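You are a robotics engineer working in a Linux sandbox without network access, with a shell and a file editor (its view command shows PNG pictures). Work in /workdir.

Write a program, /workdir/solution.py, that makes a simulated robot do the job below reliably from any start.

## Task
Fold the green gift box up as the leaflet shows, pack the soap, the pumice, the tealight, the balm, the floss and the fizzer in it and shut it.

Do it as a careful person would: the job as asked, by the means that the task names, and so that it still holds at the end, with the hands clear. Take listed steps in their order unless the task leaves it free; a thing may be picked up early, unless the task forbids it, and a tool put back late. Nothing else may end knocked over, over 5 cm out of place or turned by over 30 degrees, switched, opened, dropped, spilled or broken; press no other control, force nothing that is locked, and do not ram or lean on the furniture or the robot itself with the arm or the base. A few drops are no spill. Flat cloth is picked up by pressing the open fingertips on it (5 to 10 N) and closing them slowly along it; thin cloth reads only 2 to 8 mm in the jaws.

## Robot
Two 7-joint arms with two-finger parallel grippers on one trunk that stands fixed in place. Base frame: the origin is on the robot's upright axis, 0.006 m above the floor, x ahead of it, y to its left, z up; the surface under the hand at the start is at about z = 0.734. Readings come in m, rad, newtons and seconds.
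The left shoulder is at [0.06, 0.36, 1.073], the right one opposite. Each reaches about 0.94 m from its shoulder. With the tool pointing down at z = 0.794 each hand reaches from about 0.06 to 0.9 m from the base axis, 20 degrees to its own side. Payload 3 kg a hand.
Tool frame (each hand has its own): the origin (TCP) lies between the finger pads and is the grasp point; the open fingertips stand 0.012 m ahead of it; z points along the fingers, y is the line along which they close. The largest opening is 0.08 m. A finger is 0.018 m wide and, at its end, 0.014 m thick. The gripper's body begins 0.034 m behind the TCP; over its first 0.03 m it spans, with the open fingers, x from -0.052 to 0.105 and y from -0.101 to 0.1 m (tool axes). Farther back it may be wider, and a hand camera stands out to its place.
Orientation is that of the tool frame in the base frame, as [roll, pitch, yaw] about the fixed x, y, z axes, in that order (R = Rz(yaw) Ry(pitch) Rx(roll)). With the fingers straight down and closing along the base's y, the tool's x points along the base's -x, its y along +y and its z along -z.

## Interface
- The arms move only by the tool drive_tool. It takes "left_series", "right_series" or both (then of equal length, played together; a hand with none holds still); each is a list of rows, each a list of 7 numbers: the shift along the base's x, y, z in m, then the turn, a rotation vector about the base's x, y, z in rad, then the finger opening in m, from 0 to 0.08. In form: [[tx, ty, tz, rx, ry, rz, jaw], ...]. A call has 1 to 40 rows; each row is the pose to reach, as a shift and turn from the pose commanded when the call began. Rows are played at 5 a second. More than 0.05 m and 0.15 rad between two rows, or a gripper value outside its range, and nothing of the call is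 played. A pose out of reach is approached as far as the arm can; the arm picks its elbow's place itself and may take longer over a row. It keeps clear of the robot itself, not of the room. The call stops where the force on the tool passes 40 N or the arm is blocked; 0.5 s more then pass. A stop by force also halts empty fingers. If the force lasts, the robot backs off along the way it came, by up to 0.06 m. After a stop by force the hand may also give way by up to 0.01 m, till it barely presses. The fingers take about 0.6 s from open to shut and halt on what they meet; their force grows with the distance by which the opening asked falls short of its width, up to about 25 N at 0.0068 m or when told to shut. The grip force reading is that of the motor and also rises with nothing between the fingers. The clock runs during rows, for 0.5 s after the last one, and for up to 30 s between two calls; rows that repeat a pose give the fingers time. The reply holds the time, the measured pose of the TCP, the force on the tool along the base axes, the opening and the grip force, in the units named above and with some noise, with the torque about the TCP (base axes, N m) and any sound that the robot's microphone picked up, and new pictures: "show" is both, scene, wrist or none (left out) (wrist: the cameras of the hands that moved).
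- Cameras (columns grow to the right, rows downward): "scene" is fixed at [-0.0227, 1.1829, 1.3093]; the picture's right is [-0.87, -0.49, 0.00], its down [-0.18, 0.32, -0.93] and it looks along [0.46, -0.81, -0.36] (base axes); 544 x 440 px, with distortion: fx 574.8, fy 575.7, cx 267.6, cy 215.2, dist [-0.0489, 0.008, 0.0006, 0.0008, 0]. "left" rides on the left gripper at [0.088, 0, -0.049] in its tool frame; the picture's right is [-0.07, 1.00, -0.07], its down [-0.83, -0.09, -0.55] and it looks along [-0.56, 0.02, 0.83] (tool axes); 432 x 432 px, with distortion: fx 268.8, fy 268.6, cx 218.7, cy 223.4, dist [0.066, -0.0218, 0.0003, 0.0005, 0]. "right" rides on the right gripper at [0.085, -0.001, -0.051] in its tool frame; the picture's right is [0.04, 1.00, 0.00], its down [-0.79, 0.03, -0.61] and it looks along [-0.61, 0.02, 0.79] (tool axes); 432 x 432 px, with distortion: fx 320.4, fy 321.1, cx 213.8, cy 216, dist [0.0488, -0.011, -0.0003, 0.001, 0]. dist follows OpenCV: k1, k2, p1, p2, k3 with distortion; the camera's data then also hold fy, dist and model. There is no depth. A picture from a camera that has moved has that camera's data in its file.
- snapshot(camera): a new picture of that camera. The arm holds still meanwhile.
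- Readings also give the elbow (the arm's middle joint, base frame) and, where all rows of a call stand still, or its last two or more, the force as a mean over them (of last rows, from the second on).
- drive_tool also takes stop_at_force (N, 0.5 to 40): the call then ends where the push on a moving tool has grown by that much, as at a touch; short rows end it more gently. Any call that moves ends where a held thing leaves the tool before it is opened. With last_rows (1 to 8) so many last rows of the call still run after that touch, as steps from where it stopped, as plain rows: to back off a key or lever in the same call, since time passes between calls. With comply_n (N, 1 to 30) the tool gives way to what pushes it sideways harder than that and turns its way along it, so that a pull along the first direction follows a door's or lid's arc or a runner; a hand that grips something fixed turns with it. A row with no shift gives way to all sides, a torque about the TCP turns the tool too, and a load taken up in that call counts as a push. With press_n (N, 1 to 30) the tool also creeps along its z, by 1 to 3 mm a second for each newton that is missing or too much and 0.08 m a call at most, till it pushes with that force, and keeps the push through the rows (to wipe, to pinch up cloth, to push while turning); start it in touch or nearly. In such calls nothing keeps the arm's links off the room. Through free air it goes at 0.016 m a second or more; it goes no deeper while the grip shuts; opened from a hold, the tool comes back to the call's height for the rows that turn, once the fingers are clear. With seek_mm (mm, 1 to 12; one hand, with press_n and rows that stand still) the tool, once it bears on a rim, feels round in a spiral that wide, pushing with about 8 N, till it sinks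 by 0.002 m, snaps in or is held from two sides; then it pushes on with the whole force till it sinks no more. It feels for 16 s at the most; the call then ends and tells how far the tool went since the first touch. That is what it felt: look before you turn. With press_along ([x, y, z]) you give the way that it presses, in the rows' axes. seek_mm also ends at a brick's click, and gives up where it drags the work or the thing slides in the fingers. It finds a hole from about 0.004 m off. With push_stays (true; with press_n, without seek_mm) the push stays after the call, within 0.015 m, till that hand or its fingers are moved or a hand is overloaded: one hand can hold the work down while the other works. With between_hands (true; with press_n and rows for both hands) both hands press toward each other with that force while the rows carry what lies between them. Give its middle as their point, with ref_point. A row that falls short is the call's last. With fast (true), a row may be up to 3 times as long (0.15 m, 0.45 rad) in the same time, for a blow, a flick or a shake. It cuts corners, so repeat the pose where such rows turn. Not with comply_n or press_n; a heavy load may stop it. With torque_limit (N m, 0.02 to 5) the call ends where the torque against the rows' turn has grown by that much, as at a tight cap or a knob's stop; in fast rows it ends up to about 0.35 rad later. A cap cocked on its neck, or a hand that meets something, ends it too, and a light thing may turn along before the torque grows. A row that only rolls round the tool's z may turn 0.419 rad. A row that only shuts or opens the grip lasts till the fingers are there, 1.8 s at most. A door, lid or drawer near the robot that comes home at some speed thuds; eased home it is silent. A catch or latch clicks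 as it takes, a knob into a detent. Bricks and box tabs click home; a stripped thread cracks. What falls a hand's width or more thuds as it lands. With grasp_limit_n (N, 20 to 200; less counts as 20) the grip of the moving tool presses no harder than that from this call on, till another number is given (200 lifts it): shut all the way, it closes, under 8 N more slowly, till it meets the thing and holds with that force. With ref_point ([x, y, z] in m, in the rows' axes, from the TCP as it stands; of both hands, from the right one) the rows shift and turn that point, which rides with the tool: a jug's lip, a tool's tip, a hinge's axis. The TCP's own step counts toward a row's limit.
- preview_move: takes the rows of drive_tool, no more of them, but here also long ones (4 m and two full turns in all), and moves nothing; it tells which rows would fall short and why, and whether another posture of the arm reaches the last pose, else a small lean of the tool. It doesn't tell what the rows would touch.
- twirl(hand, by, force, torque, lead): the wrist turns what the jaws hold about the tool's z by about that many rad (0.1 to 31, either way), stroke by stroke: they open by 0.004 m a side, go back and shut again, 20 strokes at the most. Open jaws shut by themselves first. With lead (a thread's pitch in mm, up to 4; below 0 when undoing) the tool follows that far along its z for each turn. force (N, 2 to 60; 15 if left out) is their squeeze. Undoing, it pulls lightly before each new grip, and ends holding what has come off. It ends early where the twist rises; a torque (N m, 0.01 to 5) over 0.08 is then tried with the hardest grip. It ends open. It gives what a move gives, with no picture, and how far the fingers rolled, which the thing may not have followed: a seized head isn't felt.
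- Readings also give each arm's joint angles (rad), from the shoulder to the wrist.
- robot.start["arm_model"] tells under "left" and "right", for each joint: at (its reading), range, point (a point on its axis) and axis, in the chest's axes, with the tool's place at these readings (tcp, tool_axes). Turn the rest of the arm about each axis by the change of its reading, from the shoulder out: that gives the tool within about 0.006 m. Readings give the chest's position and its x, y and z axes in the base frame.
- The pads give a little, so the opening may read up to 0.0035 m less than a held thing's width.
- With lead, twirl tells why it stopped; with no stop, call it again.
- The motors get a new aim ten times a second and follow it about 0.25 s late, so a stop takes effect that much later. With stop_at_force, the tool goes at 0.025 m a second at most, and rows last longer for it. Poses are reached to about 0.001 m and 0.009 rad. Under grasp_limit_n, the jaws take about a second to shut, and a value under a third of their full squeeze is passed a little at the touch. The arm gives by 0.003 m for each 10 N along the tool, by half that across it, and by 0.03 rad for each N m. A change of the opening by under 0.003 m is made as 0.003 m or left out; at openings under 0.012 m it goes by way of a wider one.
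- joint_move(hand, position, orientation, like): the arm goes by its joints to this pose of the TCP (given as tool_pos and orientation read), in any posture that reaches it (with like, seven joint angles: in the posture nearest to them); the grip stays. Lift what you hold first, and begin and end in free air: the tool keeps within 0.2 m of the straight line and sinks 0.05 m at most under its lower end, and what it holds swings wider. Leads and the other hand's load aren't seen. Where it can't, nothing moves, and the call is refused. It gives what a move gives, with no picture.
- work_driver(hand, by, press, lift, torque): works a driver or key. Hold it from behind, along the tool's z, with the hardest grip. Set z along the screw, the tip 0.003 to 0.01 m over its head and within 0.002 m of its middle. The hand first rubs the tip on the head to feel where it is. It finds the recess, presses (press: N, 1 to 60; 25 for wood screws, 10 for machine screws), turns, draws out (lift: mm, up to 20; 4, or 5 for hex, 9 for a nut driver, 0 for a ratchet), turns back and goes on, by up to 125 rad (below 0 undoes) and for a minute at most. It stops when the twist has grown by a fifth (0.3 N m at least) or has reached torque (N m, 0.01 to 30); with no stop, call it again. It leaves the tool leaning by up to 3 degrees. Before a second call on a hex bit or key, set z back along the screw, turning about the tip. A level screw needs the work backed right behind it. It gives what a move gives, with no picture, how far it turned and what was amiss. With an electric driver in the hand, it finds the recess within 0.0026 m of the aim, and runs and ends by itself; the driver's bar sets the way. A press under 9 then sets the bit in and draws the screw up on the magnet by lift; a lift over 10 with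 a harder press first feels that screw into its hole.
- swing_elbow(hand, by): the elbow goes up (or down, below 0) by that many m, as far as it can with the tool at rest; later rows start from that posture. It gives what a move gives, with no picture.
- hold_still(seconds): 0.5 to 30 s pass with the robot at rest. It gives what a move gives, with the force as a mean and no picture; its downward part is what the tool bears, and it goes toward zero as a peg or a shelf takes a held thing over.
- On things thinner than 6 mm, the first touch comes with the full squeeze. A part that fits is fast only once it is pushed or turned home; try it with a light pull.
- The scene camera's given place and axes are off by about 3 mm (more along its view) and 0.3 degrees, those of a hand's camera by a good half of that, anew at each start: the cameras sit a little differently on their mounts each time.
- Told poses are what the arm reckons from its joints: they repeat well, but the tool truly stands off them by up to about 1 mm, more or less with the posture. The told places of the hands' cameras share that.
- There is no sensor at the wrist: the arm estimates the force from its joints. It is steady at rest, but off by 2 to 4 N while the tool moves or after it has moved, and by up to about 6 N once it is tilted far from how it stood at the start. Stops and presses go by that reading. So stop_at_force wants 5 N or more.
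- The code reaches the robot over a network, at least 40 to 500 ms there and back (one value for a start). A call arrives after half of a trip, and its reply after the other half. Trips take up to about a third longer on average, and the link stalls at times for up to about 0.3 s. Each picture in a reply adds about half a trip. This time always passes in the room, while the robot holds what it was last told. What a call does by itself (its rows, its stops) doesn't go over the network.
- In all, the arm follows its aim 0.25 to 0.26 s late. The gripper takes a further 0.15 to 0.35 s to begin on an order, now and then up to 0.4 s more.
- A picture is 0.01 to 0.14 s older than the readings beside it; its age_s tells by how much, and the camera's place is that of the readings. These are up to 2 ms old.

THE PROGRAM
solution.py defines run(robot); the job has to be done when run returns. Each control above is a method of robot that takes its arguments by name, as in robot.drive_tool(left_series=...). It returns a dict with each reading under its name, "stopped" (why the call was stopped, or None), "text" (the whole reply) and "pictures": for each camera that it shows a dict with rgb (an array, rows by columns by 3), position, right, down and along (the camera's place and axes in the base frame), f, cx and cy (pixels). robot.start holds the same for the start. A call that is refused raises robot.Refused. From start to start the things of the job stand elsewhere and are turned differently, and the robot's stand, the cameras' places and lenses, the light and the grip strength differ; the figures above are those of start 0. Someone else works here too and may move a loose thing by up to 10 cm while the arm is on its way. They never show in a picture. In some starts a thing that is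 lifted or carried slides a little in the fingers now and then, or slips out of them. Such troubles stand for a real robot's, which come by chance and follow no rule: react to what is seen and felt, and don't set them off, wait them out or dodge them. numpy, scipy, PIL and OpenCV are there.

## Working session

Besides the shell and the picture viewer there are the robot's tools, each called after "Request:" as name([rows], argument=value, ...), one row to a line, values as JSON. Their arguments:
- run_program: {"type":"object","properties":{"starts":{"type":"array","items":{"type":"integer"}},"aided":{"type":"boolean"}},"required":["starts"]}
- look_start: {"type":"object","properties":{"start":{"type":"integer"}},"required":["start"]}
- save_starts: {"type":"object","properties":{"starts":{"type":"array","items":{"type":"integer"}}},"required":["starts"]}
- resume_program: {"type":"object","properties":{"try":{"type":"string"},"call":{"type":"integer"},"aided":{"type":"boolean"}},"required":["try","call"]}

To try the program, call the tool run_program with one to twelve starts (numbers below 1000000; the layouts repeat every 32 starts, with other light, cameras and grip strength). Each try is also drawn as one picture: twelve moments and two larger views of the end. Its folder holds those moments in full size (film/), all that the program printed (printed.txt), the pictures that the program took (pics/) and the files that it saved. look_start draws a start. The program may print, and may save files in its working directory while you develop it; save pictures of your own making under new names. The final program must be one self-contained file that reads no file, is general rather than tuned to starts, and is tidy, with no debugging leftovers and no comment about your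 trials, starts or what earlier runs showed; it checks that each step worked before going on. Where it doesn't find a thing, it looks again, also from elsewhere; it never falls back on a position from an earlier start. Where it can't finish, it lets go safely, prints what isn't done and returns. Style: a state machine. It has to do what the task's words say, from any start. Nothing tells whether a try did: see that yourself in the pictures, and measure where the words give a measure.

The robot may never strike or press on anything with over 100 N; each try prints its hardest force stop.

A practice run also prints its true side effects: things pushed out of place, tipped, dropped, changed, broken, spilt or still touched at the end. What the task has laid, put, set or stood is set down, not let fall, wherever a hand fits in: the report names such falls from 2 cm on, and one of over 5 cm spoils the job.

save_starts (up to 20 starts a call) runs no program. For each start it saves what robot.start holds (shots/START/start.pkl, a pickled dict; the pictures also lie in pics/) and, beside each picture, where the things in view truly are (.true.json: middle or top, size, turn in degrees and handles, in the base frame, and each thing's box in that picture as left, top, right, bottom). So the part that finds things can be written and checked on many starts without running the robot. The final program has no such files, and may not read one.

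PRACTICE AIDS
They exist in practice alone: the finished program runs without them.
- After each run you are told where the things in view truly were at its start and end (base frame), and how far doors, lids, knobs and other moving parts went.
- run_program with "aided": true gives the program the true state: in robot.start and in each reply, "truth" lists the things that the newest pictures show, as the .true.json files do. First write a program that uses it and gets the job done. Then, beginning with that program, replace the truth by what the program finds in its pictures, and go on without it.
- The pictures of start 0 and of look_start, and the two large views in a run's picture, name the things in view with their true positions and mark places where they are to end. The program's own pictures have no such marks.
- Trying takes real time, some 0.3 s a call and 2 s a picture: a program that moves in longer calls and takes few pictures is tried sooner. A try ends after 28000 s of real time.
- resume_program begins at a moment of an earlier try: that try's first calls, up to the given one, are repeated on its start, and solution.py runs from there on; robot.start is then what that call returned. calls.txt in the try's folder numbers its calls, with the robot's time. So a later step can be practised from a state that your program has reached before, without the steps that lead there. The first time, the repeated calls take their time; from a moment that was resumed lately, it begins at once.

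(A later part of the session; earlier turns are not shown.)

```bash
cd /workdir && cat src/c_things.py src/d_arms.py
```

```text
# ---------------------------------------------------------------- seeing the things

@dataclass
class Kind:
    size: tuple         # length, width, height
    corner: float       # radius of the corners seen from above; None for an oval or a disc
    rim: tuple          # log(red / green) and log(green / blue) near the rim, and how far each strays
    core: tuple = None  # the same for a label in the middle


KINDS = {'soap': Kind((54, 36, 18), 3, (0.36, -0.08, 0.12, 0.14)),
         'pumice': Kind((56, 37, 19.3), None, (0.04, 0.03, 0.09, 0.12)),
         'tealight': Kind((38, 38, 16), None, (0.03, 0.11, 0.09, 0.14)),
         'balm': Kind((43, 43, 18.3), None, (-0.5, -0.45, 0.35, 0.25)),
         'floss': Kind((46.3, 40.2, 17.2), 5, (0.02, 0.05, 0.09, 0.12), (-0.55, 0, 0.25, 0.18)),
         'fizzer': Kind((42, 42, 19), None, (0.15, 1.1, 0.14, 0.45))}
FACES = ((0, 1, 2), (0, 2, 1), (1, 2, 0))   # which sizes lie along, across and upright: flat, on edge, on end


@dataclass
class Thing:
    name: str
    place: np.ndarray   # the middle of its foot
    yaw: float = 0.0    # the direction of its length
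    scale: float = 1.0
    face: tuple = FACES[0]
    score: float = 0.0

    @property
    def size(self):
        return np.take(KINDS[self.name].size, self.face) * vec(self.scale, self.scale, 1)

    @property
    def flat(self):
        return self.face == FACES[0]

    @property
    def round(self):
        return self.size[0] == self.size[1]

    def outline(self, count=48):
        """Evenly spread points round its foot, and the normals there."""
        half, corner = self.size[:2] / 2, KINDS[self.name].corner if self.flat else 3
        turn = np.arange(1, 362, 2)
        ring = np.c_[cosd(turn), sind(turn)]
        ring = ring * half if corner is None else np.sign(ring) * (half - corner) + corner * ring
        way = np.r_[0, np.cumsum(np.linalg.norm(np.diff(ring, axis=0), axis=1))]
        marks = (np.arange(count) + 0.5) * way[-1] / count
        before, after = (np.column_stack([np.interp(marks + by, way, values) for values in ring.T]) @ rz(self.yaw).T[:2]
                         for by in (-0.3, 0.3))
        return self.place + (before + after) / 2, np.cross(unit(after - before), (0, 0, 1))

    def distance(self, points):
        """How far the points lie outside of it, seen from above."""
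        ring, normals = self.outline(24)
        return np.max(points @ normals.T - np.sum(ring * normals, 1), -1)

    def contrast(self, view):
        """How well the view shows the outline of its top and the near side of its foot."""
        ring, normals = self.outline()
        near = np.clip(3 * np.sum(unit(view.eye - ring) * normals, 1), 0, 0.7)
        points, normals = np.r_[ring + (0, 0, self.size[2]), ring], np.r_[normals, normals]
        inner, outer = view.project(points - normals), view.project(points + normals)
        rise = np.column_stack([read(image, inner) - read(image, outer) for image in np.moveaxis(view.colour, 2, 0)])
        sharp = np.tanh(np.linalg.norm(rise * WEIGHTS, axis=1) / 0.5) * view.shows(outer)
        return np.mean(sharp * np.r_[np.ones(len(ring)), near])

    def snapped(self, views):
        """The thing moved onto the sharpest outline close by."""
        def moved(by):
            return replace(self, place=self.place + (*by[:2], 0), yaw=self.yaw + 3 * by[2],
                           scale=np.clip(1 + 0.03 * by[3], 0.9, 1.1))

        def misfit(by):
            return -sum(moved(by).contrast(view) for view in views)

        start = min(itertools.product(range(-6, 7, 2), range(-6, 7, 2), [0], (-1.2, 1.2)), key=misfit)
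        options = {'initial_simplex': start + np.eye(5, 4, -1), 'xatol': 0.05, 'fatol': 1e-3}
        return moved(minimize(misfit, start, method='Nelder-Mead', options=options).x)


class Patch:
    """A square of a view, laid out at the height of a thing's top."""

    def __init__(self, view, middle, reach, height=18, cell=2.0):
        xs, ys = (np.arange(at - reach, at + reach, cell) for at in middle[:2])
        self.places = np.dstack([*np.meshgrid(xs, ys, indexing='ij'), np.full((len(xs), len(ys)), middle[2])])
        self.cell, self.pad = cell, int(40 / cell)
        image, self.known = view.plan(view.colour, xs, ys, middle[2] + height)
        self.colour = cv2.GaussianBlur(image, (0, 0), 0.8)
        dx, dy = np.gradient(self.colour * np.float32(WEIGHTS), cell, axis=(0, 1))
        rises = [np.linalg.norm(dx * cosd(angle) + dy * sind(angle), axis=2) for angle in range(0, 180, 15)]
        self.sharp = [self.padded(np.tanh(np.maximum(across - along, 0) / 0.05))
                      for across, along in zip(rises, rises[6:] + rises[:6])]

    def padded(self, image):
        return np.pad(np.float32(image * self.known), self.pad)

    def mean(self, images, offsets):
        """For each cell, the mean of the images at these offsets from it."""
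        cells = np.round(offsets[:, :2] / self.cell).astype(int) + self.pad
        rows, columns = self.known.shape
        return sum(image[i:i + rows, j:j + columns] for image, (i, j) in zip(images, cells)) / len(cells)

    def tint(self, hue):
        """How well each cell has this colour, from 0 to 1."""
        stray = np.sum(((self.colour[..., 1:] - hue[:2]) / hue[2:]) ** 2, 2)
        return self.padded(1 / (1 + (stray / 2.5) ** 2))

    def search(self, name, allowed, face=None):
        """The best match among the allowed cells: lying flat and in its colours, or else by this face's outline."""
        kind = KINDS[name]
        best = model = Thing(name, np.zeros(3), face=face or FACES[0])
        rim, core = self.tint(kind.rim), self.tint(kind.core or kind.rim)
        for yaw, scale in itertools.product([0] if model.round else range(0, 180, 10), (0.95, 1.01, 1.07)):
            ring, normals = replace(model, yaw=yaw, scale=scale).outline(32)
            turns = np.round(np.degrees(np.arctan2(normals[:, 1], normals[:, 0])) / 15).astype(int) % 12
            score = self.mean([self.sharp[turn] for turn in turns], ring) * allowed
            if face is None:
                score *= self.mean([rim] * 16, 0.82 * ring[::2]) * self.mean([core] * 8, 0.4 * ring[::4])
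            cell = np.unravel_index(score.argmax(), score.shape)
            if score[cell] > best.score:
                best = replace(model, place=self.places[cell], yaw=yaw, score=score[cell])
        return best


def find_things(patches, is_allowed):
    """The things that these patches show, by name; a place goes to the thing that matches it best."""
    allowed, found = [is_allowed(patch.places) for patch in patches], {}

    def search(name):
        return max((patch.search(name, cells) for patch, cells in zip(patches, allowed)), key=lambda t: t.score)

    matches = [search(name) for name in KINDS]
    while matches and (best := max(matches, key=lambda t: t.score)).score > 0.35:
        found[best.name] = best
        allowed = [cells & (np.linalg.norm(patch.places - best.place, axis=2) > 30) for patch, cells in zip(patches, allowed)]
        matches = [t if np.linalg.norm(t.place - best.place) > 30 else search(t.name) for t in matches if t is not best]
    return found


# ---------------------------------------------------------------- moving

class Trouble(Exception):
    """A step went wrong and may be tried again."""


class GiveUp(Exception):
    """The job can't be finished."""


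class Arms:
    """Both arms, known by their sides k, and the pose that each was last told."""

    def __init__(self, robot):
        self.robot, self.reply, self.sounds = robot, robot.start, ''
        self.aim = dict.fromkeys(SIDE, pose((0, 0, 0), jaw=80))
        self.aim = {k: self.measured(k) for k in SIDE}
        views = {k: View(robot.start['pictures'][side], self.aim[k]) for k, side in SIDE.items()}
        self.mounts = {k: ((views[k].eye - q[:3]) @ axes(q), axes(q).T @ views[k].axes) for k, q in self.aim.items()}

    def measured(self, k):
        place, turn, width = (np.asarray(self.reply[f'{SIDE[k]}_{name}']) for name in ('tool_pos', 'orientation', 'width'))
        return np.r_[1000 * place, angles(Rotation.from_euler('xyz', turn).as_matrix(), self.aim[k][3]), 1000 * width]

    def held_up(self, k):
        """How far something keeps the hand above its aim."""
        return self.measured(k)[2] - self.aim[k][2]

    def facing(self, k, eye, target, down=(1, 0, 0)):
        """The pose in which the hand's camera looks from `eye` at `target`."""
        along = unit(np.subtract(target, eye))
        right = unit(np.cross(down, along))
        place, camera_axes = self.mounts[k]
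        return pose(eye, *angles(np.c_[right, np.cross(along, right), along] @ camera_axes.T, 180), 80, place)

    def go(self, paths, step=30, turn=8, wait=0, **options):
        """Lead the hands through their poses together, by `step` mm and `turn` degrees a row at most."""
        paths = {k: np.atleast_2d(path) for k, path in paths.items()}
        rows = [{k: self.aim[k] for k in paths}]
        for i in range(max(map(len, paths.values()))):
            last, goals = rows[-1], {k: path[min(i, len(path) - 1)] for k, path in paths.items()}
            ways = [np.abs(goals[k] - last[k]) for k in paths]
            count = int(max(max(np.linalg.norm(w[:3]) / step, np.hypot(w[3] + w[5], w[4]) / turn) for w in ways) - 1e-6) + 1
            rows += [{k: opened(last[k] + (goals[k] - last[k]) * n / count, goals[k][6]) for k in paths}
                     for n in range(1, count + 1)]
        rows = rows[1:] + rows[-1:] * wait
        for first in range(0, len(rows), 40):
            self.play(rows[first:first + 40], options)

    def play(self, rows, options):
        def change(start, q):
            turn = Rotation.from_matrix(axes(q) @ axes(start).T).as_rotvec()
            return np.r_[(q - start)[:3] / 1000, turn, q[6] / 1000].tolist()

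        series = {f'{SIDE[k]}_series': [change(self.aim[k], row[k]) for row in rows] for k in rows[0]}
        try:
            self.reply = self.robot.drive_tool(**series, **options)
        except self.robot.Refused as refusal:
            raise Trouble(refusal)
        self.aim.update(rows[-1])
        self.sounds += str(self.reply.get('heard', ''))
        if self.reply['stopped'] or 'out of reach' in self.reply['text']:
            self.aim = {k: opened(self.measured(k), self.aim[k][6]) for k in SIDE}
            raise Trouble(self.reply['stopped'] or 'a pose is out of reach')

    def travel(self, goals, z, **options):
        """Rise to this height, cross over and come down on the goals."""
        self.go({k: [raised(self.aim[k], z), raised(goal, z), goal] for k, goal in goals.items()}, 36, **options)

    def look(self, sides=SIDE):
        pictures = {k: self.robot.snapshot(camera=SIDE[k])['pictures'][SIDE[k]] for k in sides}
        return [View(picture, self.measured(k)) for k, picture in pictures.items()]
```

```bash
cd /workdir && cat src/e_strokes.py src/f_handling.py
```

```text
# ---------------------------------------------------------------- strokes on the box

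INNER_EDGE, OUTER_EDGE = (-HALF, 0, TIP), (HALF, 0, TIP)    # of the fingertips


def clamp(frame, k, x, y, z, tilt=0):
    """A hand's pose against the box's side, leaned inward if it is far away."""
    for lean in range(0, 25, 2):
        q = frame.side(k, x, y, z, tilt - lean, at=INNER_EDGE)
        if np.linalg.norm(from_shoulder(k, q[:3] - 207 * axes(q)[:, 2])) < REACH:
            break
    return q


def slide(arms, box, way):
    """Take the box between both hands and slide it along the table through these frames."""
    about = -1 if abs(wrap(box.yaw + 90)) > 100 else 1
    way = [Frame(frame.origin, frame.yaw + 90 * (about - 1)) for frame in way]

    def grip(frame, k, gap, lift=0):
        fold = box.folds[f'{SIDE[about * k]} side']
        if fold > 60:
            return clamp(frame, k, 93 + min(gap, 0) + 2 * max(gap, 0), about * 20, 1 + lift, 2)
        return clamp(frame, k, 91.5 + 37 * cosd(fold) + gap, about * 25, lift - 0.5)

    arms.go({k: grip(way[0], k, 9, 60) for k in SIDE})
    arms.go({k: grip(way[0], k, 8, 5) for k in SIDE}, 12)
    arms.go({k: [grip(way[0], k, 7), grip(way[0], k, -1.8)] for k in SIDE}, 3, wait=1)
    arms.go({k: [grip(frame, k, -1.8) for frame in way[1:]] for k in SIDE}, 11, 3.5, wait=1)
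    arms.go({k: grip(way[-1], k, 7, 1) for k in SIDE}, 5)
    arms.go({k: grip(way[-1], k, 9, 60) for k in SIDE})


def raise_side(arms, box, k, seconds):
    """Lift a side from under the table's edge and crease it well past upright."""
    def under(reach, z, y=-52):
        return box.side(k, 91.5 + reach, y, z, 30, at=(-HALF, 0, 3))

    def lifting(angle, y=-52):
        return under(37 * cosd(angle) + 1.5 * sind(angle), 37 * sind(angle), y)

    def pushing(angle, tilt=8, radius=29):
        c, s = cosd(angle), sind(angle)
        return box.side(k, 91.5 + radius * c + 1.5 * s, -10, 1.5 + radius * s - 1.5 * c, tilt, at=INNER_EDGE)

    def holding(z):
        return box.side(-k, 42, 40, z, 13, 30, OUTER_EDGE)

    arms.go({-k: [holding(60), holding(7)], k: [under(55, 70), under(55, 10)]}, 20)
    arms.go({-k: holding(-5), k: under(55, 0)}, 2.5)
    arms.go({k: [*map(lifting, range(0, 71, 10)), lifting(85, -30), pushing(112, 25), pushing(125, 15)]}, 5, 4)
    arms.go({k: [pushing(140), pushing(162)]}, 2, 4, wait=5 * seconds)
    arms.go({k: [pushing(140), pushing(115, radius=31), pushing(100, radius=55)]}, 8)
    arms.go({-k: holding(60), k: pushing(90, radius=80)}, 20)


def fold_ears(arms, box, k, ends):
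    """Sweep a side's ears (-1 the front one, 1 the back one) round until they lie against it."""
    def holding(z):
        return box.side(-k, 60, 25, z, 5, 30, OUTER_EDGE)

    def sweep(end, angle, radius, corner, z, x=93):
        c, s = cosd(angle), sind(angle)
        return box.side(k, x - radius * s + 1.5 * c, end * (61 + radius * c + 1.5 * s), z, 8,
                        at=(corner * HALF, -19 * end, -4))

    arms.go({-k: [holding(60), holding(7)], k: sweep(ends[0], 0, 24, -1, 80, 140)})
    arms.go({-k: holding(-3)}, 2.5)
    for end in ends:
        arms.go({k: [sweep(end, 0, 24, -1, z, 140) for z in (80, 32)]}, 20)
        arms.go({k: [sweep(end, *stage) for stage in (
            (0, 36, -1, 32), (30, 38, -1, 32), (60, 37, -1, 33), (90, 35, -1, 35),
            (105, 19, 1, 36), (125, 27, 1, 35), (145, 31, 1, 34), (160, 32, 1, 34))]}, 8, wait=12)
        arms.go({k: [sweep(end, *stage) for stage in ((120, 33, 1, 34), (80, 33, 1, 38), (70, 35, 1, 80))]}, 12)
    arms.go({-k: holding(60)}, 20)


def roll_front(arms, box, k):
    """Raise the front wall, then roll its top and inner wall over the ears and down inside."""
    def holding(z):
        return box.side(-k, 36, 86, z, 6, 80, OUTER_EDGE)

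    def under(y, z, x=87):
        return box.side(k, x, y, z, 35, 36, (-HALF, 36.4, -2))

    def behind(wall, top, radius, gap=1.5):
        c, s = cosd(wall + top), sind(wall + top)
        return box.side(k, 50, -64 - 38 * cosd(wall) - radius * c - gap * s, 1.5 + 38 * sind(wall) + radius * s - gap * c,
                        10, 40, (0, 20 + THICK, TIP))

    def over(angle):
        c, s = cosd(angle), sind(angle)
        return box.side(k, 50, -57 + 25 * c + 1.5 * s, 41 - 25 * s + 1.5 * c, 10, 40, (0, 20, TIP))

    def astride(y, jaw, z=4.5):
        return box.side(k, 50, y, z, 8, jaw, (0, jaw / 2, TIP))

    arms.go({-k: [holding(60), holding(7)], k: [under(-128, 80, 110), under(-128, 10, 110)]}, 20)
    arms.go({-k: holding(-5), k: under(-128, -1, 110)}, 2.5)
    arms.go({k: [under(*yz) for yz in ((-128, -1), (-126, 22), (-113, 44), (-95, 58), (-78, 63), (-62, 64))]}, 6, wait=12)
    arms.go({k: [under(-95, 58), under(-118, 45), under(-150, 45, 90), behind(30, 0, 35, 8)]}, 11)
    arms.go({k: [behind(60, 0, 35), behind(90, 0, 35, 5), behind(90, 20, 35), behind(90, 45, 36), behind(90, 70, 40),
                 *map(over, (0, 25, 50, 70)), astride(-42, 40, 10)]}, 3, 4)
    arms.go({k: [astride(-40, jaw) for jaw in (40, 36, 32, 28, 25)]}, 4, wait=1)
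    arms.go({-k: holding(60)}, 15)
    for y, jaw in ((-45.5, 20), (-49.5, 16), (-53.5, 12), (-57.5, 6)):
        arms.go({k: astride(y, jaw)}, 3, wait=2)
    closed = arms.measured(k)[6]
    arms.go({k: astride(-45.5, 30)}, wait=3)
    arms.go({k: astride(-45.5, 30, 70)}, 15)
    return closed


def lock_front(arms, box, k):
    """Pinch the double wall so that its tabs meet their slots, and press them home; gives its height."""
    def pinching(jaw, z=6):
        return box.side(k, 62, -60.5, z, 12, jaw)

    def pressing(z):
        return box.side(-k, 62, -58, z, 12, at=(0, 7, TIP))

    arms.go({-k: pressing(70), k: pinching(34, 70)})
    arms.go({-k: pressing(50), k: pinching(34)}, 12)
    for jaw in (13, 0):
        arms.go({k: pinching(jaw)}, wait=3)
    arms.go({-k: pressing(33)}, 2.5, wait=2)
    arms.go({k: pinching(13)}, wait=3)
    arms.go({-k: pressing(31)}, 2.5, wait=8)
    height = 31 + arms.held_up(-k)
    arms.go({-k: [pressing(48), pressing(70)], k: [pinching(30), pinching(30, 70)]}, 8)
    return height


def front_grip(box, k, z=12, jaw=0):
    return box.side(k, 62, -60.5, z, 10, jaw)


def take_front(arms, box, k, other):
    arms.go({k: [front_grip(box, k, 70, 30), front_grip(box, k, 12, 30)], -k: other}, 20)
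    arms.go({k: [front_grip(box, k, 12, 14), front_grip(box, k)]}, wait=4)


def leave_front(arms, box, k):
    arms.go({k: front_grip(box, k, 12, 30)}, wait=3)
    arms.go({k: front_grip(box, k, 70, 30)}, 20)


def crease_wing(arms, box, k):
    """Stand the back wall and lid up, pinch a wing and turn it inward."""
    def under(angle, x=100, tilt=35, jaw=80, radius=126):
        return box.side(k, x, 65.5 + radius * cosd(angle), radius * sind(angle) - 21.5, tilt, jaw, (-HALF, jaw / 2, TIP))

    def pinching(angle, jaw=0, back=0):
        return box.side(k, 86.7 + 9 * cosd(angle), 64 - 9 * sind(angle), 117, 25, jaw, (-HALF, 0, TIP + back), swing=-angle)

    back = box.folds['back']
    take_front(arms, box, -k, box.side(k, 160, 110, 130, 20, 80))
    if back < 35:
        tipping = [swung(front_grip(box, -k), box.point(0, -65.5), box.turn[:, 0], angle) for angle in (0, 10, 20)]
        arms.go({-k: tipping}, turn=4)
        arms.go({k: [under(37, 140, 28), under(37)]}, 15)
        arms.go({-k: tipping[::-1]}, turn=4)
    else:
        arms.go({k: [under(37, 140, 28), under(min(back - 9, 37), 115), under(min(back - 9, 37))]}, 15)
    arms.go({-k: front_grip(box, -k, 10)})
    arms.go({k: [under(50), under(65), under(80, 98, 30), under(90, 96, 25, radius=138)]}, 10, wait=5)
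    arms.go({k: [under(90, 96, 25, jaw, 138) for jaw in (70, 60, 50, 40, 30, 20, 12)] + [pinching(0)]}, wait=4)
    arms.go({k: list(map(pinching, range(15, 106, 15)))}, wait=12)
    arms.go({k: [pinching(80), pinching(60), pinching(60, 25)]}, wait=3)
    arms.go({k: pinching(60, 25, 60)}, 10)
    arms.go({k: box.side(k, 130, 50, 190, 5, 30)})
    leave_front(arms, box, -k)


def crease_flap(arms, box, k):
    """Pinch the lid's flap from above and bend it inward."""
    def pinching(angle, jaw=0, roll=0, out=0, up=0):
        return box.side(k, 45, 64 + 156.3 * cosd(angle) + out, 1.5 + 156.3 * sind(angle) + up, 10, jaw, (0, 0, TIP + 4), roll)

    slope = box.folds['back'] + 0.76 * box.folds['lid']
    take_front(arms, box, -k, pinching(slope, 70, 0, 10, 70))
    arms.go({-k: front_grip(box, -k, 10), k: pinching(slope, 70, 0, 10)}, 15)
    arms.go({k: [pinching(slope, jaw, 0, min(10, jaw / 2 - 1.5)) for jaw in (50, 35, 28, 22, 16, 10, 3, 0)]}, wait=3)
    arms.go({k: [pinching(35, roll=15), pinching(22, roll=35)]}, 8, 5, wait=12)
    arms.go({k: [pinching(35), pinching(35, 40)]}, 8, 5, wait=3)
    arms.go({k: pinching(45, 40, up=70)}, 10)
    leave_front(arms, box, -k)


def ridge(slope):
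    """Where (y, z) the crease between lid and flap is while the back wall stands and the lid slopes so."""
    return vec(64 - 118.3 * cosd(slope), 41 + 118.3 * sind(slope))


def lower_lid(arms, box, k):
    """Swing the lid over by its flap and lead it down with the wings squeezed between the sides."""
    def holding(z):
        return box.side(-k, 20, -60, z, 40, at=OUTER_EDGE, swing=-80)

    def leading(yz, x=48):
        return box.side(k, x, *yz, 0, 66, (HALF, -33, TIP), -27, -90)

    def on_flap(back, lid, radius=13):
        turns = np.cumsum([back, lid, 60, -90])
        return vec(64, 1.5) + vec(38, 118.3, radius, 1.5) @ np.c_[cosd(turns), sind(turns)]

    def on_ridge(slope, squeeze=0):
        return leading(ridge(slope) - (slope / 8, 0), 48 - squeeze)

    def on_wing(slope, squeeze=0):
        return box.side(-k, 107 - squeeze, *(ridge(slope) - (0, 32)), 4, at=(-HALF, -THICK, TIP))

    start = on_flap(box.folds['back'], box.folds['lid'])
    stages = [stage for stage in ((45, 2), (57, 5), (69, 8), (80, 12), (87, 17), (90, 25, 11))
              if on_flap(*stage)[0] < start[0] - 5]
    arms.go({-k: [holding(110), holding(52)], k: [leading(start + (22, 70)), leading(start + (22, 0))]})
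    arms.go({-k: holding(31)}, 2.5)
    arms.go({k: [leading(start)] + [leading(on_flap(*stage)) for stage in stages] + [on_ridge(54)]}, 9)
    arms.go({-k: [holding(70), box.side(-k, 150, -90, 90, 25, swing=-55), on_wing(54, -43), on_wing(54)]}, 20)
    steps = ((54, 21), (44, 21), (34, 21), (24, 21), (23, 8))
    arms.go({k: [on_ridge(*step) for step in steps], -k: [on_wing(*step) for step in steps]}, 4)


def at_front(box, k, y, z):
    return box.side(k, 15, y, z, 15, 80, INNER_EDGE, swing=-90)


def tuck_flap(arms, box, k):
    """While one hand cages the lid and the back wall, the other pushes the flap in behind the front wall."""
    def caging(slope, up=0, back=0):
        q = box.side(-k, -8, 65.5, 0, 0, 80, (-HALF, 40, TIP), -22, 45)
        _, y, z = box.local(finger(q, -k)).T
        return shifted(q, box.turn @ (0, back, up + np.max(41 + (64 - y) * sind(slope) / cosd(slope) - z)))

    def on_flap(angle):
        c, s = cosd(angle - 20), sind(angle - 20)
        return at_front(box, k, *(ridge(20) + (-22 * c - 1.5 * s, -1.5 - 22 * s + 1.5 * c)))

    arms.go({-k: [raised(arms.aim[-k], box.origin[2] + 110), caging(20, 60, 14), caging(20, 10, 14)]}, 15)
    arms.go({-k: caging(20)}, 3)
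    arms.go({k: [raised(arms.aim[k], box.origin[2] + 115), at_front(box, k, -72, 100), at_front(box, k, -72, 78)]}, 15)
    arms.go({k: list(map(on_flap, (60, 75, 90, 112)))}, 4, wait=1)
    arms.go({k: at_front(box, k, -49, 44), -k: caging(10, -2)}, 2, wait=1)
    arms.go({k: [at_front(box, k, -62, 50), at_front(box, k, -62, 80)], -k: caging(6, -2)}, 8)
    arms.go({-k: caging(6, 10, 5)}, 8)
    arms.go({-k: shifted(caging(6, 110, 10), -60 * k * box.turn[:, 0])}, 15)


def press_lid(arms, box, k):
    """Press the lid home near its front; gives its height there."""
    arms.go({k: [at_front(box, k, -40, 80), at_front(box, k, -40, 62)]}, 12)
    arms.go({k: at_front(box, k, -40, 39.5)}, 2.5, wait=6)
    height = 35 + arms.held_up(k)
    arms.go({k: at_front(box, k, -40, 100)}, 12)
    return height


# ---------------------------------------------------------------- handling the things

SLOTS = {'soap': (-5, -21, 179), 'pumice': (-54, -12, 62), 'tealight': (51, 37, 133),   # x, y and the jaws' line,
         'balm': (-41, 32, 159), 'floss': (49, -16, 44), 'fizzer': (6, 33, 135)}        # with room for the fingers
GRIP_HEIGHT = 6     # of the fingertips above a thing's foot


def fingers(q, rise=0):
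    return np.r_[finger(q, -1, rise), finger(q, 1, rise)]


def room_among(things, points):
    """The least distance from each set of points to any of the things."""
    return np.min([thing.distance(points).min(-1) for thing in things] + [np.full(points.shape[:-2], 99)], 0)


def room_for_fingers(box, points):
    """The least distance from each set of points to the upper edges of the open box's walls and back ears."""
    x, y, _ = np.moveaxis(box.local(points), -1, 0)
    return np.min([89 - abs(x), y + 55.5, 80 - y, np.maximum(44 - abs(x), 59.5 - y)], (0, -1))


def room_for_lid(box, points):
    """The least distance from each set of points to where the wings, the flap and the back wall go."""
    x, y, _ = np.moveaxis(box.local(points), -1, 0)
    return np.min([85 - abs(x), y + 52.3, 59.5 - y], (0, -1))


def is_inside(box, place):
    x, y, _ = box.local(place)
    return box.folds['front'] > 60 and abs(x) < 91 and -64 < y < 90


def width_of(thing, heading):
    return np.ptp(thing.outline()[0] @ rz(heading)[:, 1])


def choose_grip(k, thing, others, box, lengthwise):
    """The best pose in which to take the thing; long things across, or also lengthwise if that is allowed."""
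    ahead = 180 + np.degrees(np.arctan2(*from_shoulder(k, thing.place)[1::-1]))
    turns = range(0, 360, 10 if thing.round else 90 if lengthwise and thing.flat else 180)
    choices = []
    for turn, play in itertools.product(turns, (18, 8)):
        heading = ahead + wrap(thing.yaw + turn - ahead)
        width, tips = width_of(thing, heading), thing.place + (0, 0, thing.size[2] - min(thing.size) + GRIP_HEIGHT)
        q = leaned(k, pose(tips, heading, jaw=width + play), tips)
        q = shifted(q, (0, 0, max(0, thing.place[2] + 3 - fingers(q)[:, 2].min())))
        camera = q[:3] + np.array([(105, y, -31) for y in (-15, 0, 15)]) @ axes(q).T
        height = camera[:, 2].min() - thing.place[2]
        rooms = [8, room_among(others, fingers(q, 12)), height - 8, max(height - 22, room_among(others, camera))]
        if is_inside(box, thing.place):
            rooms.append(room_for_fingers(box, fingers(q, 26)))
        elif box.is_begun():
            rooms.append(box.distance(fingers(q, 26)).min())
        bite = thing.place[2] + thing.size[2] - fingers(opened(q, width))[:, 2].max()
        if abs(heading - ahead) < 150:
            choices.append((min(rooms) + bite / 2 + play / 4 - width / 4 - abs(heading - 180 - 45 * k) / 60, len(choices), q))
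    return max(choices)[2]


def choose_slot(thing, others, box):
    """The thing as it is to lie in the box: near its slot, or else wherever it and the fingers have room."""
    x, y, line = SLOTS[thing.name]
    near = itertools.product(np.arange(x - 6, x + 7), np.arange(y - 6, y + 7))
    places = np.array([box.point(*xy, 3) for xy in (*near, *itertools.product(range(-68, 69, 4), range(-36, 45, 4)))])
    off = np.linalg.norm(places - box.point(x, y, 3), axis=1)
    choices = []
    for turn in range(-90, 90, 6):
        laid = replace(thing, place=np.zeros(3), yaw=box.yaw + line + 90 + turn)
        q = pose((0, 0, GRIP_HEIGHT), laid.yaw, jaw=laid.size[1])
        ring, low, high = (places[:, None] + points for points in (laid.outline(24)[0], fingers(q, 8), fingers(q, 26)))
        room = np.minimum(room_among(others, ring), room_for_lid(box, ring))
        room = np.min([room, room_for_fingers(box, high), np.maximum(room_among(others, low), room - 8)], 0)
        score = np.minimum(room, 4) - 3 * np.tanh((off + abs(turn) / 3) / 9)
        choices.append((score.max(), turn, replace(laid, place=places[score.argmax()], score=room[score.argmax()])))
    return max(choices)[2]


def lift_way(box, k, place):
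    """Where a carried thing's foot passes between this place and the box's side, clear of walls and lid."""
    x, y, _ = box.local(place)
    if not box.is_begun():
        return [box.point(x, y, 32)]
    if abs(x) < 150 and y < 90:
        return [box.point(x, y, 54), box.point(k * 140, 0, 54)]
    return [box.point(x, y, 32)] + [box.point(k * max(k * x, 240), y, 32), box.point(k * 240, 20, 32)] * int(y > 20)
```

```bash
cd /workdir && cat src/g_job.py
```

```text
# ---------------------------------------------------------------- the job

SURVEY = ((340, 450, 450), (600, 450, 720), (600, 160, 720), (450, 160, 460))   # a camera's x and y, and the x it faces
OVER_EDGE, ON_TABLE, TURNING = 25, 108, 140     # how far behind the table's edge the box is worked on
SIDES = ('left side', 'right side')
EARS = ('left front ear', 'left back ear', 'right front ear', 'right back ear')
FRONT = ('front', 'top', 'inner')
LID = ('back', 'lid', 'flap', 'left wing', 'right wing')


class Job:
    """The state machine. A state looks, does what is still to do and returns the state to go on with."""

    def __init__(self, robot):
        self.arms, self.tries = Arms(robot), Counter()
        self.table, self.edge, self.box, self.things = 736.0, None, None, {}
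        self.edge_views, self.edge_range, self.carrying = [], [200, 660], None
        self.to_do = ['fold the box', 'pack the things', 'shut the box']

    def run(self):
        state = self.find_box
        try:
            while state:
                try:
                    state = state()
                except Trouble as trouble:
                    print(f'{state.__name__}: {trouble}')
                    self.let_go()
                    self.insist(state.__name__.replace('_', ' '), 12 if state == self.pack else 6)
        except GiveUp as reason:
            self.let_go()
            print(f"Could not {reason}. Not done: {', '.join(self.to_do)}.")

    def may_try(self, what, times):
        self.tries[what] += 1
        return self.tries[what] <= times

    def insist(self, what, times):
        if not self.may_try(what, times):
            raise GiveUp(what)

    # -- states

    def find_box(self):
        views = self.survey()
        self.box = find_blank(views, self.table)
        if self.box is None:
            raise Trouble('the flat box is not to be seen')
        self.table = self.box.origin[2]
        self.edge_views, self.edge_range[1] = [views[:2], views[2:]], self.box.origin[0]
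        return self.feel_table

    def feel_table(self):
        """Feel for table just behind the edge that was seen, and for air just before it."""
        self.edge = find_table_edge(self.edge_views, self.table, *self.edge_range)
        self.note_things(sum(self.edge_views, []), 0.35)

        def room(k, x):
            point = self.edge.point(k * x, -5)[None]
            return min(room_among(self.things.values(), point), self.box.distance(point)[0], 45) - abs(x - 200) / 100

        spots = {k: max(range(120, 380, 10), key=lambda x: room(k, x)) for k in SIDE}

        def probe(y):
            self.arms.travel({k: self.edge.side(k, x, y, 25) for k, x in spots.items()}, self.table + 60)
            for z, step in ((8, 6), (-5, 2.5)):
                self.arms.go({k: self.edge.side(k, x, y, z) for k, x in spots.items()}, step, wait=1)
            return np.array([self.arms.held_up(k) for k in SIDE])

        behind = probe(-5)
        if behind.min() < 1.5:
            self.edge_range[0] = self.edge.origin[0] + 4
        elif probe(-24).max() > 1.5:
            self.edge_range[1] = self.edge.origin[0] - 4
        else:
            self.table = self.edge.origin[2] = self.box.origin[2] = self.table + behind.mean() - 5
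            return self.raise_sides
        raise Trouble("the table's edge is not where it was seen")

    def raise_sides(self):
        self.see_box([name for name in SIDES + EARS if self.box.folds[name]])
        for k, side in SIDE.items():
            name = f'{side} side'
            if self.box.folds[name] < (84, 80, 76, 65)[self.tries[name]]:
                if self.is_ready(OVER_EDGE):
                    self.insist(f'raise the {name}', 3)
                    self.tries[name] += 1
                    self.box = self.box.folded({name: 90, f'{side} front ear': -30, f'{side} back ear': -30})
                    raise_side(self.arms, self.box, k, 9 * self.tries[name])
                return self.raise_sides
        return self.turn_ears

    def turn_ears(self):
        self.see_box(SIDES + EARS)
        for k, side in reversed(SIDE.items()):
            ears = {end: name for end, name in ((-1, f'{side} front ear'), (1, f'{side} back ear'))
                    if self.box.folds[name] < 62}
            if ears:
                if self.is_ready(ON_TABLE):
                    self.insist(f'turn the {side} ears in', 3)
                    self.box = self.box.folded(dict.fromkeys(ears.values(), 85))
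                    fold_ears(self.arms, self.box, k, list(ears))
                return self.turn_ears
        self.slide_box(self.way_to(ON_TABLE))
        return self.fold_front

    def fold_front(self):
        self.see_box(SIDES + FRONT if self.box.folds['front'] else SIDES)
        if self.box.folds['front'] > 80 and self.box.folds['top'] + self.box.folds['inner'] > 150:
            return self.seat_tabs
        if self.is_ready(ON_TABLE):
            self.insist('fold the front wall', 3)
            self.box = self.box.folded({'front': 90, 'top': 75, 'inner': 103})
            roll_front(self.arms, self.box, -1)
        return self.fold_front

    def seat_tabs(self):
        self.insist("seat the front wall's tabs", 5)
        height = lock_front(self.arms, self.box, (-1) ** self.tries["seat the front wall's tabs"])
        if 'click' not in self.arms.sounds and height > 41.5:
            return self.fold_front
        self.box = self.box.folded(dict.fromkeys(FRONT + SIDES + ('left front ear', 'right front ear'), 90))
        return self.crease_lid

    def crease_lid(self):
        self.see_box(LID if self.box.folds['back'] else ())
        for k, name in ((1, 'right wing'), (-1, 'left wing'), (-1, 'flap')):
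            if self.box.folds[name] < 30:
                self.insist(f'crease the {name}', 3)
                box, self.box = self.box, self.box.folded({name: 56, 'back': 33 if name == 'flap' else 44})
                (crease_flap if name == 'flap' else crease_wing)(self.arms, box, k)
                return self.crease_lid
        self.to_do = ['pack the things', 'shut the box']
        return self.pack

    def pack(self):
        self.see_contents(self.see_box(LID))
        for name in KINDS:
            if not self.is_packed(name):
                self.insist(f'pack the {name}', 8)
                self.move_thing(name, [], into_box=True)
                return self.pack
        self.to_do = ['shut the box']
        return self.shut

    def shut(self):
        self.insist('shut the lid', 4)
        box, self.box = self.box, self.box.folded(dict.fromkeys(LID, 90))
        self.arms.go(self.arms.aim, grasp_limit_n=200)
        lower_lid(self.arms, box, 1)
        tuck_flap(self.arms, box, 1)
        press_lid(self.arms, box, 1)
        return self.check_lid

    def check_lid(self):
        self.see_box(LID)
        if self.box.folds['back'] + self.box.folds['lid'] < 176:
            raise GiveUp('shut the lid')
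        print('The box is folded, packed and shut.')
        return None

    # -- looking

    def survey(self):
        """Views of the whole table; each survey is taken from a little elsewhere."""
        self.tries['survey'] += 1
        aside = 40 * ((self.tries['survey'] - 1) % 3)
        self.arms.go({k: raised(q, self.table + 330) for k, q in self.arms.aim.items()})
        views = []
        for x, y, target in SURVEY:
            self.arms.go({k: self.arms.facing(k, (x, -k * (y + aside), self.table + 410), (target, -k * y, self.table))
                          for k in SIDE}, 45)
            views += self.arms.look()
        return views

    def is_on_table(self, places):
        depth = self.edge.local(places)[..., 1]
        return (depth > 0) & (depth < 520)

    def note_things(self, views, least_score):
        middles = [view.eye + view.axes[:, 2] * (self.table - view.eye[2]) / view.axes[2, 2] for view in views]
        patches = [Patch(view, middle, 300) for view, middle in zip(views, middles)]
        found = {name: thing for name, thing in find_things(patches, self.is_on_table).items() if thing.score > least_score}
        self.things.update(found)
        return found

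    def see_box(self, names):
        """Look at the box from both sides, and update its place and the named creases."""
        for lift in (0, 50, 100):
            frame = Frame(self.box.point(0, 50), self.edge.yaw)
            self.arms.travel({k: leaned(k, frame.side(k, 110, 0, 195 + lift, 0, 80), frame.origin) for k in SIDE},
                             self.table + 110)
            views = self.arms.look()
            box = self.box.fitted(views, names)
            moved = np.linalg.norm(box.origin - self.box.origin)
            self.box = Box((*box.origin[:2], self.table), box.yaw, box.folds)
            if box.support(views) > 0.25 and moved < 30:
                return views
        raise Trouble("the box doesn't look as it should")

    def see_contents(self, views):
        patches = [Patch(view, self.box.point(0, 10, 3), 120) for view in views]
        found = find_things(patches, lambda places: np.all(np.abs(self.box.local(places)[..., :2] - (0, 13)) < (91, 77), -1))
        self.contents = {name: thing.snapped(views) for name, thing in found.items()}
        self.things.update(self.contents)

    def is_packed(self, name):
        return name in self.contents

    def hand_for(self, place):
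        return min(SIDE, key=lambda k: np.linalg.norm(from_shoulder(k, place)))

    def look_down(self, place):
        """One hand's view from right above this place, while the other hand stands aside."""
        k = self.hand_for(place)
        q = pose((*place[:2], self.table + 215), 180 + 90 * k, -20, 0, 80, self.arms.mounts[k][0])
        self.arms.travel({k: leaned(k, q, place), -k: self.edge.side(-k, 400, 150, 195, 0, 80)}, self.table + 140)
        return self.arms.look([k])[0]

    def see_thing(self, name):
        """Where the thing lies now: where it was last seen, or wherever a new survey shows it."""
        for _ in range(4):
            if name in self.things:
                last = self.things[name]
                floor = vec(*last.place[:2], self.table + 3 * is_inside(self.box, last.place))
                view = self.look_down(floor)
                found = find_things([Patch(view, floor, 150)], self.is_on_table)
                self.things.update({other: thing for other, thing in found.items() if not is_inside(self.box, thing.place)})
                if name in found:
                    self.things[name] = found[name].snapped([view])
                    if np.linalg.norm(found[name].place - floor) < 30:
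                        return self.things[name]
                    continue
            self.note_things(self.survey(), 0.35)
        raise Trouble(f'the {name} is not to be seen')

    # -- making room

    def way_to(self, depth):
        """Frames that lead the box square to the table's edge; a reversed box only half way round."""
        turn = wrap(self.box.yaw + 90)
        goal = Frame(self.edge.point(0, depth), self.edge.yaw)
        if abs(turn) > 100:
            goal = Frame(self.edge.point(0, TURNING), -90 + 90 * np.sign(turn))
        return [self.box.toward(goal, share) for share in np.linspace(0, 1, 11)]

    def room_from_work(self, places, way):
        """How far these places lie outside of where the hands work and where the box is to slide."""
        x, y, _ = self.edge.local(places).T
        rooms = [np.maximum(abs(x) - 245, y - 400)]
        for frame in way:
            x, y, _ = frame.local(places).T
            rooms += [Box(frame.origin, frame.yaw, self.box.folds).distance(places) - 42, np.hypot(abs(x) - 145, y - 25) - 62]
        return np.min(rooms, 0)

    def is_ready(self, depth):
        """Whether the box stands at this depth with room round it; if not, takes one step toward that."""
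        way = self.way_to(depth)
        if len(self.things) < len(KINDS) and self.may_try('find all the things', 2):
            self.note_things(self.survey(), 0.35)
            return False
        in_the_way = [thing for thing in self.things.values() if self.room_from_work(thing.place, way) < 0]
        if in_the_way:
            name = min(in_the_way, key=lambda thing: thing.place[0]).name
            self.insist(f'put the {name} aside', 6)
            self.move_thing(name, way)
            return False
        x, y, _ = way[-1].local(self.box.origin)
        slack = 1 if depth == OVER_EDGE else 3
        if abs(x) < 15 and abs(y) < 5 * slack and abs(wrap(self.box.yaw - self.edge.yaw)) < 2 * slack:
            return True
        self.slide_box(way)
        return False

    def slide_box(self, way):
        self.insist('slide the box into place', 12)
        slide(self.arms, self.box, way)
        self.box = Box(way[-1].origin, way[-1].yaw, self.box.folds)

    def free_place(self, k, thing, others, way):
        places = np.array([self.edge.point(k * x, y) for x in range(260, 580, 15) for y in range(80, 340, 15)])
        ends = [-400, 400] + [other.place[1] for other in self.things.values()]
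        rooms = [self.room_from_work(places, way) - 20, (room_among(others, places[:, None]) - 70) / 2,
                 REACH - 60 - np.array([np.linalg.norm(from_shoulder(k, place)) for place in places]),
                 places[:, 1] - min(ends), max(ends) - places[:, 1]]
        return places[np.argmax(np.minimum(rooms, 0).sum(0) - np.linalg.norm(places - thing.place, axis=1) / 30)]

    # -- carrying

    def move_thing(self, name, way, into_box=False):
        """Carry the thing into the box, or else to a free place from which it can be packed."""
        thing = self.see_thing(name)
        k, others = self.hand_for(thing.place), [other for other in self.things.values() if other.name != name]
        grip = choose_grip(k, thing, others, self.box, True)
        across = thing.round or abs(wrap(grip[3] - thing.yaw, 180)) < 10
        if into_box and thing.flat and across and np.abs(grip[4:6]).max() < 1:
            laid = choose_slot(thing, [other for other in others if is_inside(self.box, other.place)], self.box)
            goal = pose(laid.place + (0, 0, GRIP_HEIGHT), 180 + wrap(laid.yaw, 180))
        else:
            laid = replace(thing, place=self.free_place(k, thing, others, way))
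            goal = opened(shifted(grip, laid.place - thing.place), 0)
        self.take(k, thing, grip)
        self.arms.go({k: [opened(shifted(grip, point - thing.place), 0) for point in lift_way(self.box, k, thing.place)]
                      + [shifted(goal, point - laid.place) for point in lift_way(self.box, k, laid.place)[::-1]]}, 24)
        self.set_down(k, goal, 5 if is_inside(self.box, laid.place) else 16)
        self.things[name] = laid

    def take(self, k, thing, grip):
        self.arms.travel({k: shifted(grip, (0, 0, 55))}, self.table + 130)
        seen = find_things([Patch(self.arms.look([k])[0], thing.place, 70)], self.is_on_table).get(thing.name)
        if seen is None or np.linalg.norm(seen.place - thing.place) > 12:
            raise Trouble(f'the {thing.name} is no longer under the hand')
        self.arms.go({k: shifted(grip, (0, 0, 36))}, 12)
        self.arms.go({k: grip}, 6)
        self.arms.go({k: opened(grip, 0)}, wait=3, grasp_limit_n=20)
        if abs(self.arms.measured(k)[6] + 1 - width_of(thing, grip[3])) > 6:
            self.arms.go({k: grip}, wait=2)
            raise Trouble(f'the {thing.name} is not in the grip as it should be')
        self.carrying = k, thing

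    def set_down(self, k, goal, play):
        self.arms.go({k: shifted(goal, (0, 0, -0.5))}, 4, wait=1)
        jaw = self.arms.measured(k)[6] + play
        self.arms.go({k: opened(self.arms.aim[k], jaw)}, wait=3)
        self.carrying = None
        self.arms.go({k: opened(shifted(goal, (0, 0, 60)), jaw)}, 15, grasp_limit_n=200)

    def let_go(self):
        """Set down what is carried, open the hands and draw them clear."""
        raise GiveUp('go on')


def run(robot):
    Job(robot).run()
```

```bash
cd /workdir; cat dev/pics.py dev/mont.py dev/mk; dev/use "stop_on_trouble=True,margin=True"
```

```text
from main import *
import json,glob,pickle,time
np.set_printoptions(precision=1,suppress=True,linewidth=200)
def load(f):
    d=json.load(open(f[:-4]+'.json')); d['rgb']=cv2.imread(f)[...,::-1]
    return d
def handof(p,start):
    h=min(('left','right'),key=lambda h:abs(start['pictures'][h]['f']-p['f'])+abs(start['pictures'][h]['cx']-p['cx'])); p0=start['pictures'][h]
    C=lambda p:np.column_stack([p['right'],p['down'],p['along']]); R0=Rotation.from_euler('xyz',start[h+'_orientation']).as_matrix(); D=C(p)@C(p0).T
    return np.r_[1000*(np.array(p['position'])+D@(np.array(start[h+'_tool_pos'])-p0['position'])),angles(D@R0,180),80]
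def looks(run):
    L=pickle.load(open(f'/workdir/runs/{run}/looks.pkl','rb'))
    fs=sorted([f for f in glob.glob(f'/workdir/runs/{run}/pics/*t.png') if '/000_' not in f],key=lambda f:int(f.split('/')[-1].split('_')[0]))
    both={f.rsplit('_',1)[0] for f in glob.glob(f'/workdir/runs/{run}/pics/*scene.png')}; fs=[f for f in fs if f.rsplit('_',1)[0] not in both]
    for l in L[::-1]: l['files']=[fs.pop() for k in l['sides']][::-1]
    return L
def views(l): return [View(load(f),q) for f,q in zip(l['files'],l['hands'])]
def overlay(f,v,b,sc=1.4):
    im=cv2.resize(cv2.imread(f),None,fx=sc,fy=sc,interpolation=cv2.INTER_CUBIC); _,px,nr=b.edges(v); g=edge_gaps(v,px,nr,2.0)
    for p,a in zip(px,g): cv2.circle(im,tuple(np.int32((p+.5)*sc)),1,(0,255,255) if np.isfinite(a) else (0,0,255),-1)
    return im
import sys,cv2,numpy as np
def mont(fs,out='/tmp/m.png',cols=3,scale=1.0):
    ims=[]
    for f in fs:
        im=cv2.imread(f) if isinstance(f,str) else f
        im=cv2.resize(im,None,fx=scale,fy=scale,interpolation=cv2.INTER_AREA if scale<1 else cv2.INTER_CUBIC)
        if isinstance(f,str): cv2.putText(im,f.split('/')[-1][:-4],(3,12),0,0.42,(0,255,255),1)
        ims.append(im)
    h=max(i.shape[0] for i in ims); w=max(i.shape[1] for i in ims)
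    rows=(len(ims)+cols-1)//cols
    M=np.zeros((rows*h,cols*w,3),np.uint8)
    for k,i in enumerate(ims): M[k//cols*h:k//cols*h+i.shape[0],k%cols*w:k%cols*w+i.shape[1]]=i
    cv2.imwrite(out,M)
if __name__=='__main__':
    mont(sys.argv[3:],cols=int(sys.argv[1]),scale=float(sys.argv[2]))
#!/bin/bash
cd /workdir; cat src/[a-z]_*.py > dev/main.py
```

Request:
run_program(starts=[2], aided=true)

```text
start 2: the program ran to its end; ended at 172 s after 103 calls; force stops 0; side effects: gift hangs over the edge; picture: runs/047_start2/film.png
truly, at the start (base frame, m): green gift box middle [0.565, -0.05, 0.744], turned -91.0 degrees; soap middle [0.594, -0.245, 0.751], turned -68.0 degrees; green gift box inside top [0.567, -0.05, 0.745], turned -91.0 degrees; pumice middle [0.498, -0.224, 0.752], turned -56.0 degrees; tealight middle [0.531, -0.448, 0.751], turned 33.0 degrees; balm middle [0.578, 0.2, 0.752], turned -120.0 degrees; floss middle [0.712, 0.224, 0.751], turned -158.0 degrees; fizzer middle [0.531, 0.302, 0.752], turned -125.0 degrees; green gift box right front ear middle [0.479, -0.159, 0.744], turned to 0.0 degrees (shut 90.0, open 0.0); green gift box right side middle [0.563, -0.161, 0.744], turned to 0.0 degrees (shut 90.0, open 0.0); green gift box front wall middle [0.482, -0.049, 0.744], turned to -0.0 degrees (shut 90.0, open 0.0); green gift box wall top middle [0.459, -0.048, 0.744], turned to -0.0 degrees (shut 90.0, open 0.0); green gift box inner wall middle [0.437, -0.048, 0.744], turned to 0.0 degrees (shut 90.0, open 0.0); green gift box right back ear middle [0.645, -0.162, 0.744], turned to 0.0 degrees (shut 90.0, open 0.0); green gift box left front ear middle [0.482, 0.062, 0.744], turned to 0.0 degrees (shut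 90.0, open 0.0); green gift box left side middle [0.567, 0.061, 0.744], turned to 0.0 degrees (shut 90.0, open 0.0)
truly, at the end (base frame, m): green gift box middle [0.422, -0.001, 0.744], turned -91.0 degrees; soap middle [0.586, -0.279, 0.751], turned -68.0 degrees; green gift box inside top [0.423, -0.001, 0.745], turned -91.0 degrees; balm middle [0.629, 0.293, 0.752], turned -121.0 degrees; floss middle [0.723, 0.265, 0.751], turned -158.0 degrees; fizzer middle [0.531, 0.302, 0.752], turned -125.0 degrees; green gift box left side middle [0.424, 0.089, 0.763], turned to 92.9 degrees (shut 90.0, open 0.0); green gift box left front ear middle [0.344, 0.105, 0.763], turned to -36.1 degrees (shut 90.0, open 0.0); green gift box back wall middle [0.505, -0.003, 0.744], turned to -0.0 degrees (shut 90.0, open 0.0); green gift box left back ear middle [0.502, 0.1, 0.763], turned to -36.1 degrees (shut 90.0, open 0.0); green gift box right side middle [0.419, -0.112, 0.744], turned to 0.0 degrees (shut 90.0, open 0.0); green gift box right back ear middle [0.502, -0.113, 0.744], turned to 0.0 degrees (shut 90.0, open 0.0); green gift box front wall middle [0.338, 0.001, 0.744], turned to 0.0 degrees (shut 90.0, open 0.0); green gift box lid middle [0.583, -0.005, 0.744], turned to 0.0 degrees (shut 90.0, open 0.0); green gift box wall top middle [0.316, 0.001, 0.744], turned to -0.0 degrees (shut 90.0, open 0.0); green gift box right front ear middle [0.335, -0.11, 0.744], turned to 0.0 degrees (shut 90.0, open 0.0)
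truly, parts that move: green gift box right front ear turns from 90 (shut) to 0 (open) degrees: 0 at the start, 0 to 0 on the way, 0 at the end; green gift box right side turns from 90 (shut) to 0 (open) degrees: 0 at the start, -0.1 to 0 on the way, 0 at the end; green gift box front wall turns from 90 (shut) to 0 (open) degrees: -0 at the start, -0 to -0 on the way, 0 at the end; green gift box wall top turns from 90 (shut) to 0 (open) degrees: -0 at the start, -0 to -0 on the way, -0 at the end; green gift box inner wall turns from 90 (shut) to 0 (open) degrees: 0 at the start, 0 to 0 on the way, 0 at the end; green gift box right back ear turns from 90 (shut) to 0 (open) degrees: 0 at the start, 0 to 0 on the way, 0 at the end; green gift box left front ear turns from 90 (shut) to 0 (open) degrees: 0 at the start, -66.1 to 0 on the way, -36.1 at the end; green gift box left side turns from 90 (shut) to 0 (open) degrees: 0 at the start, -0.1 to 156.5 on the way, 92.9 at the end
```

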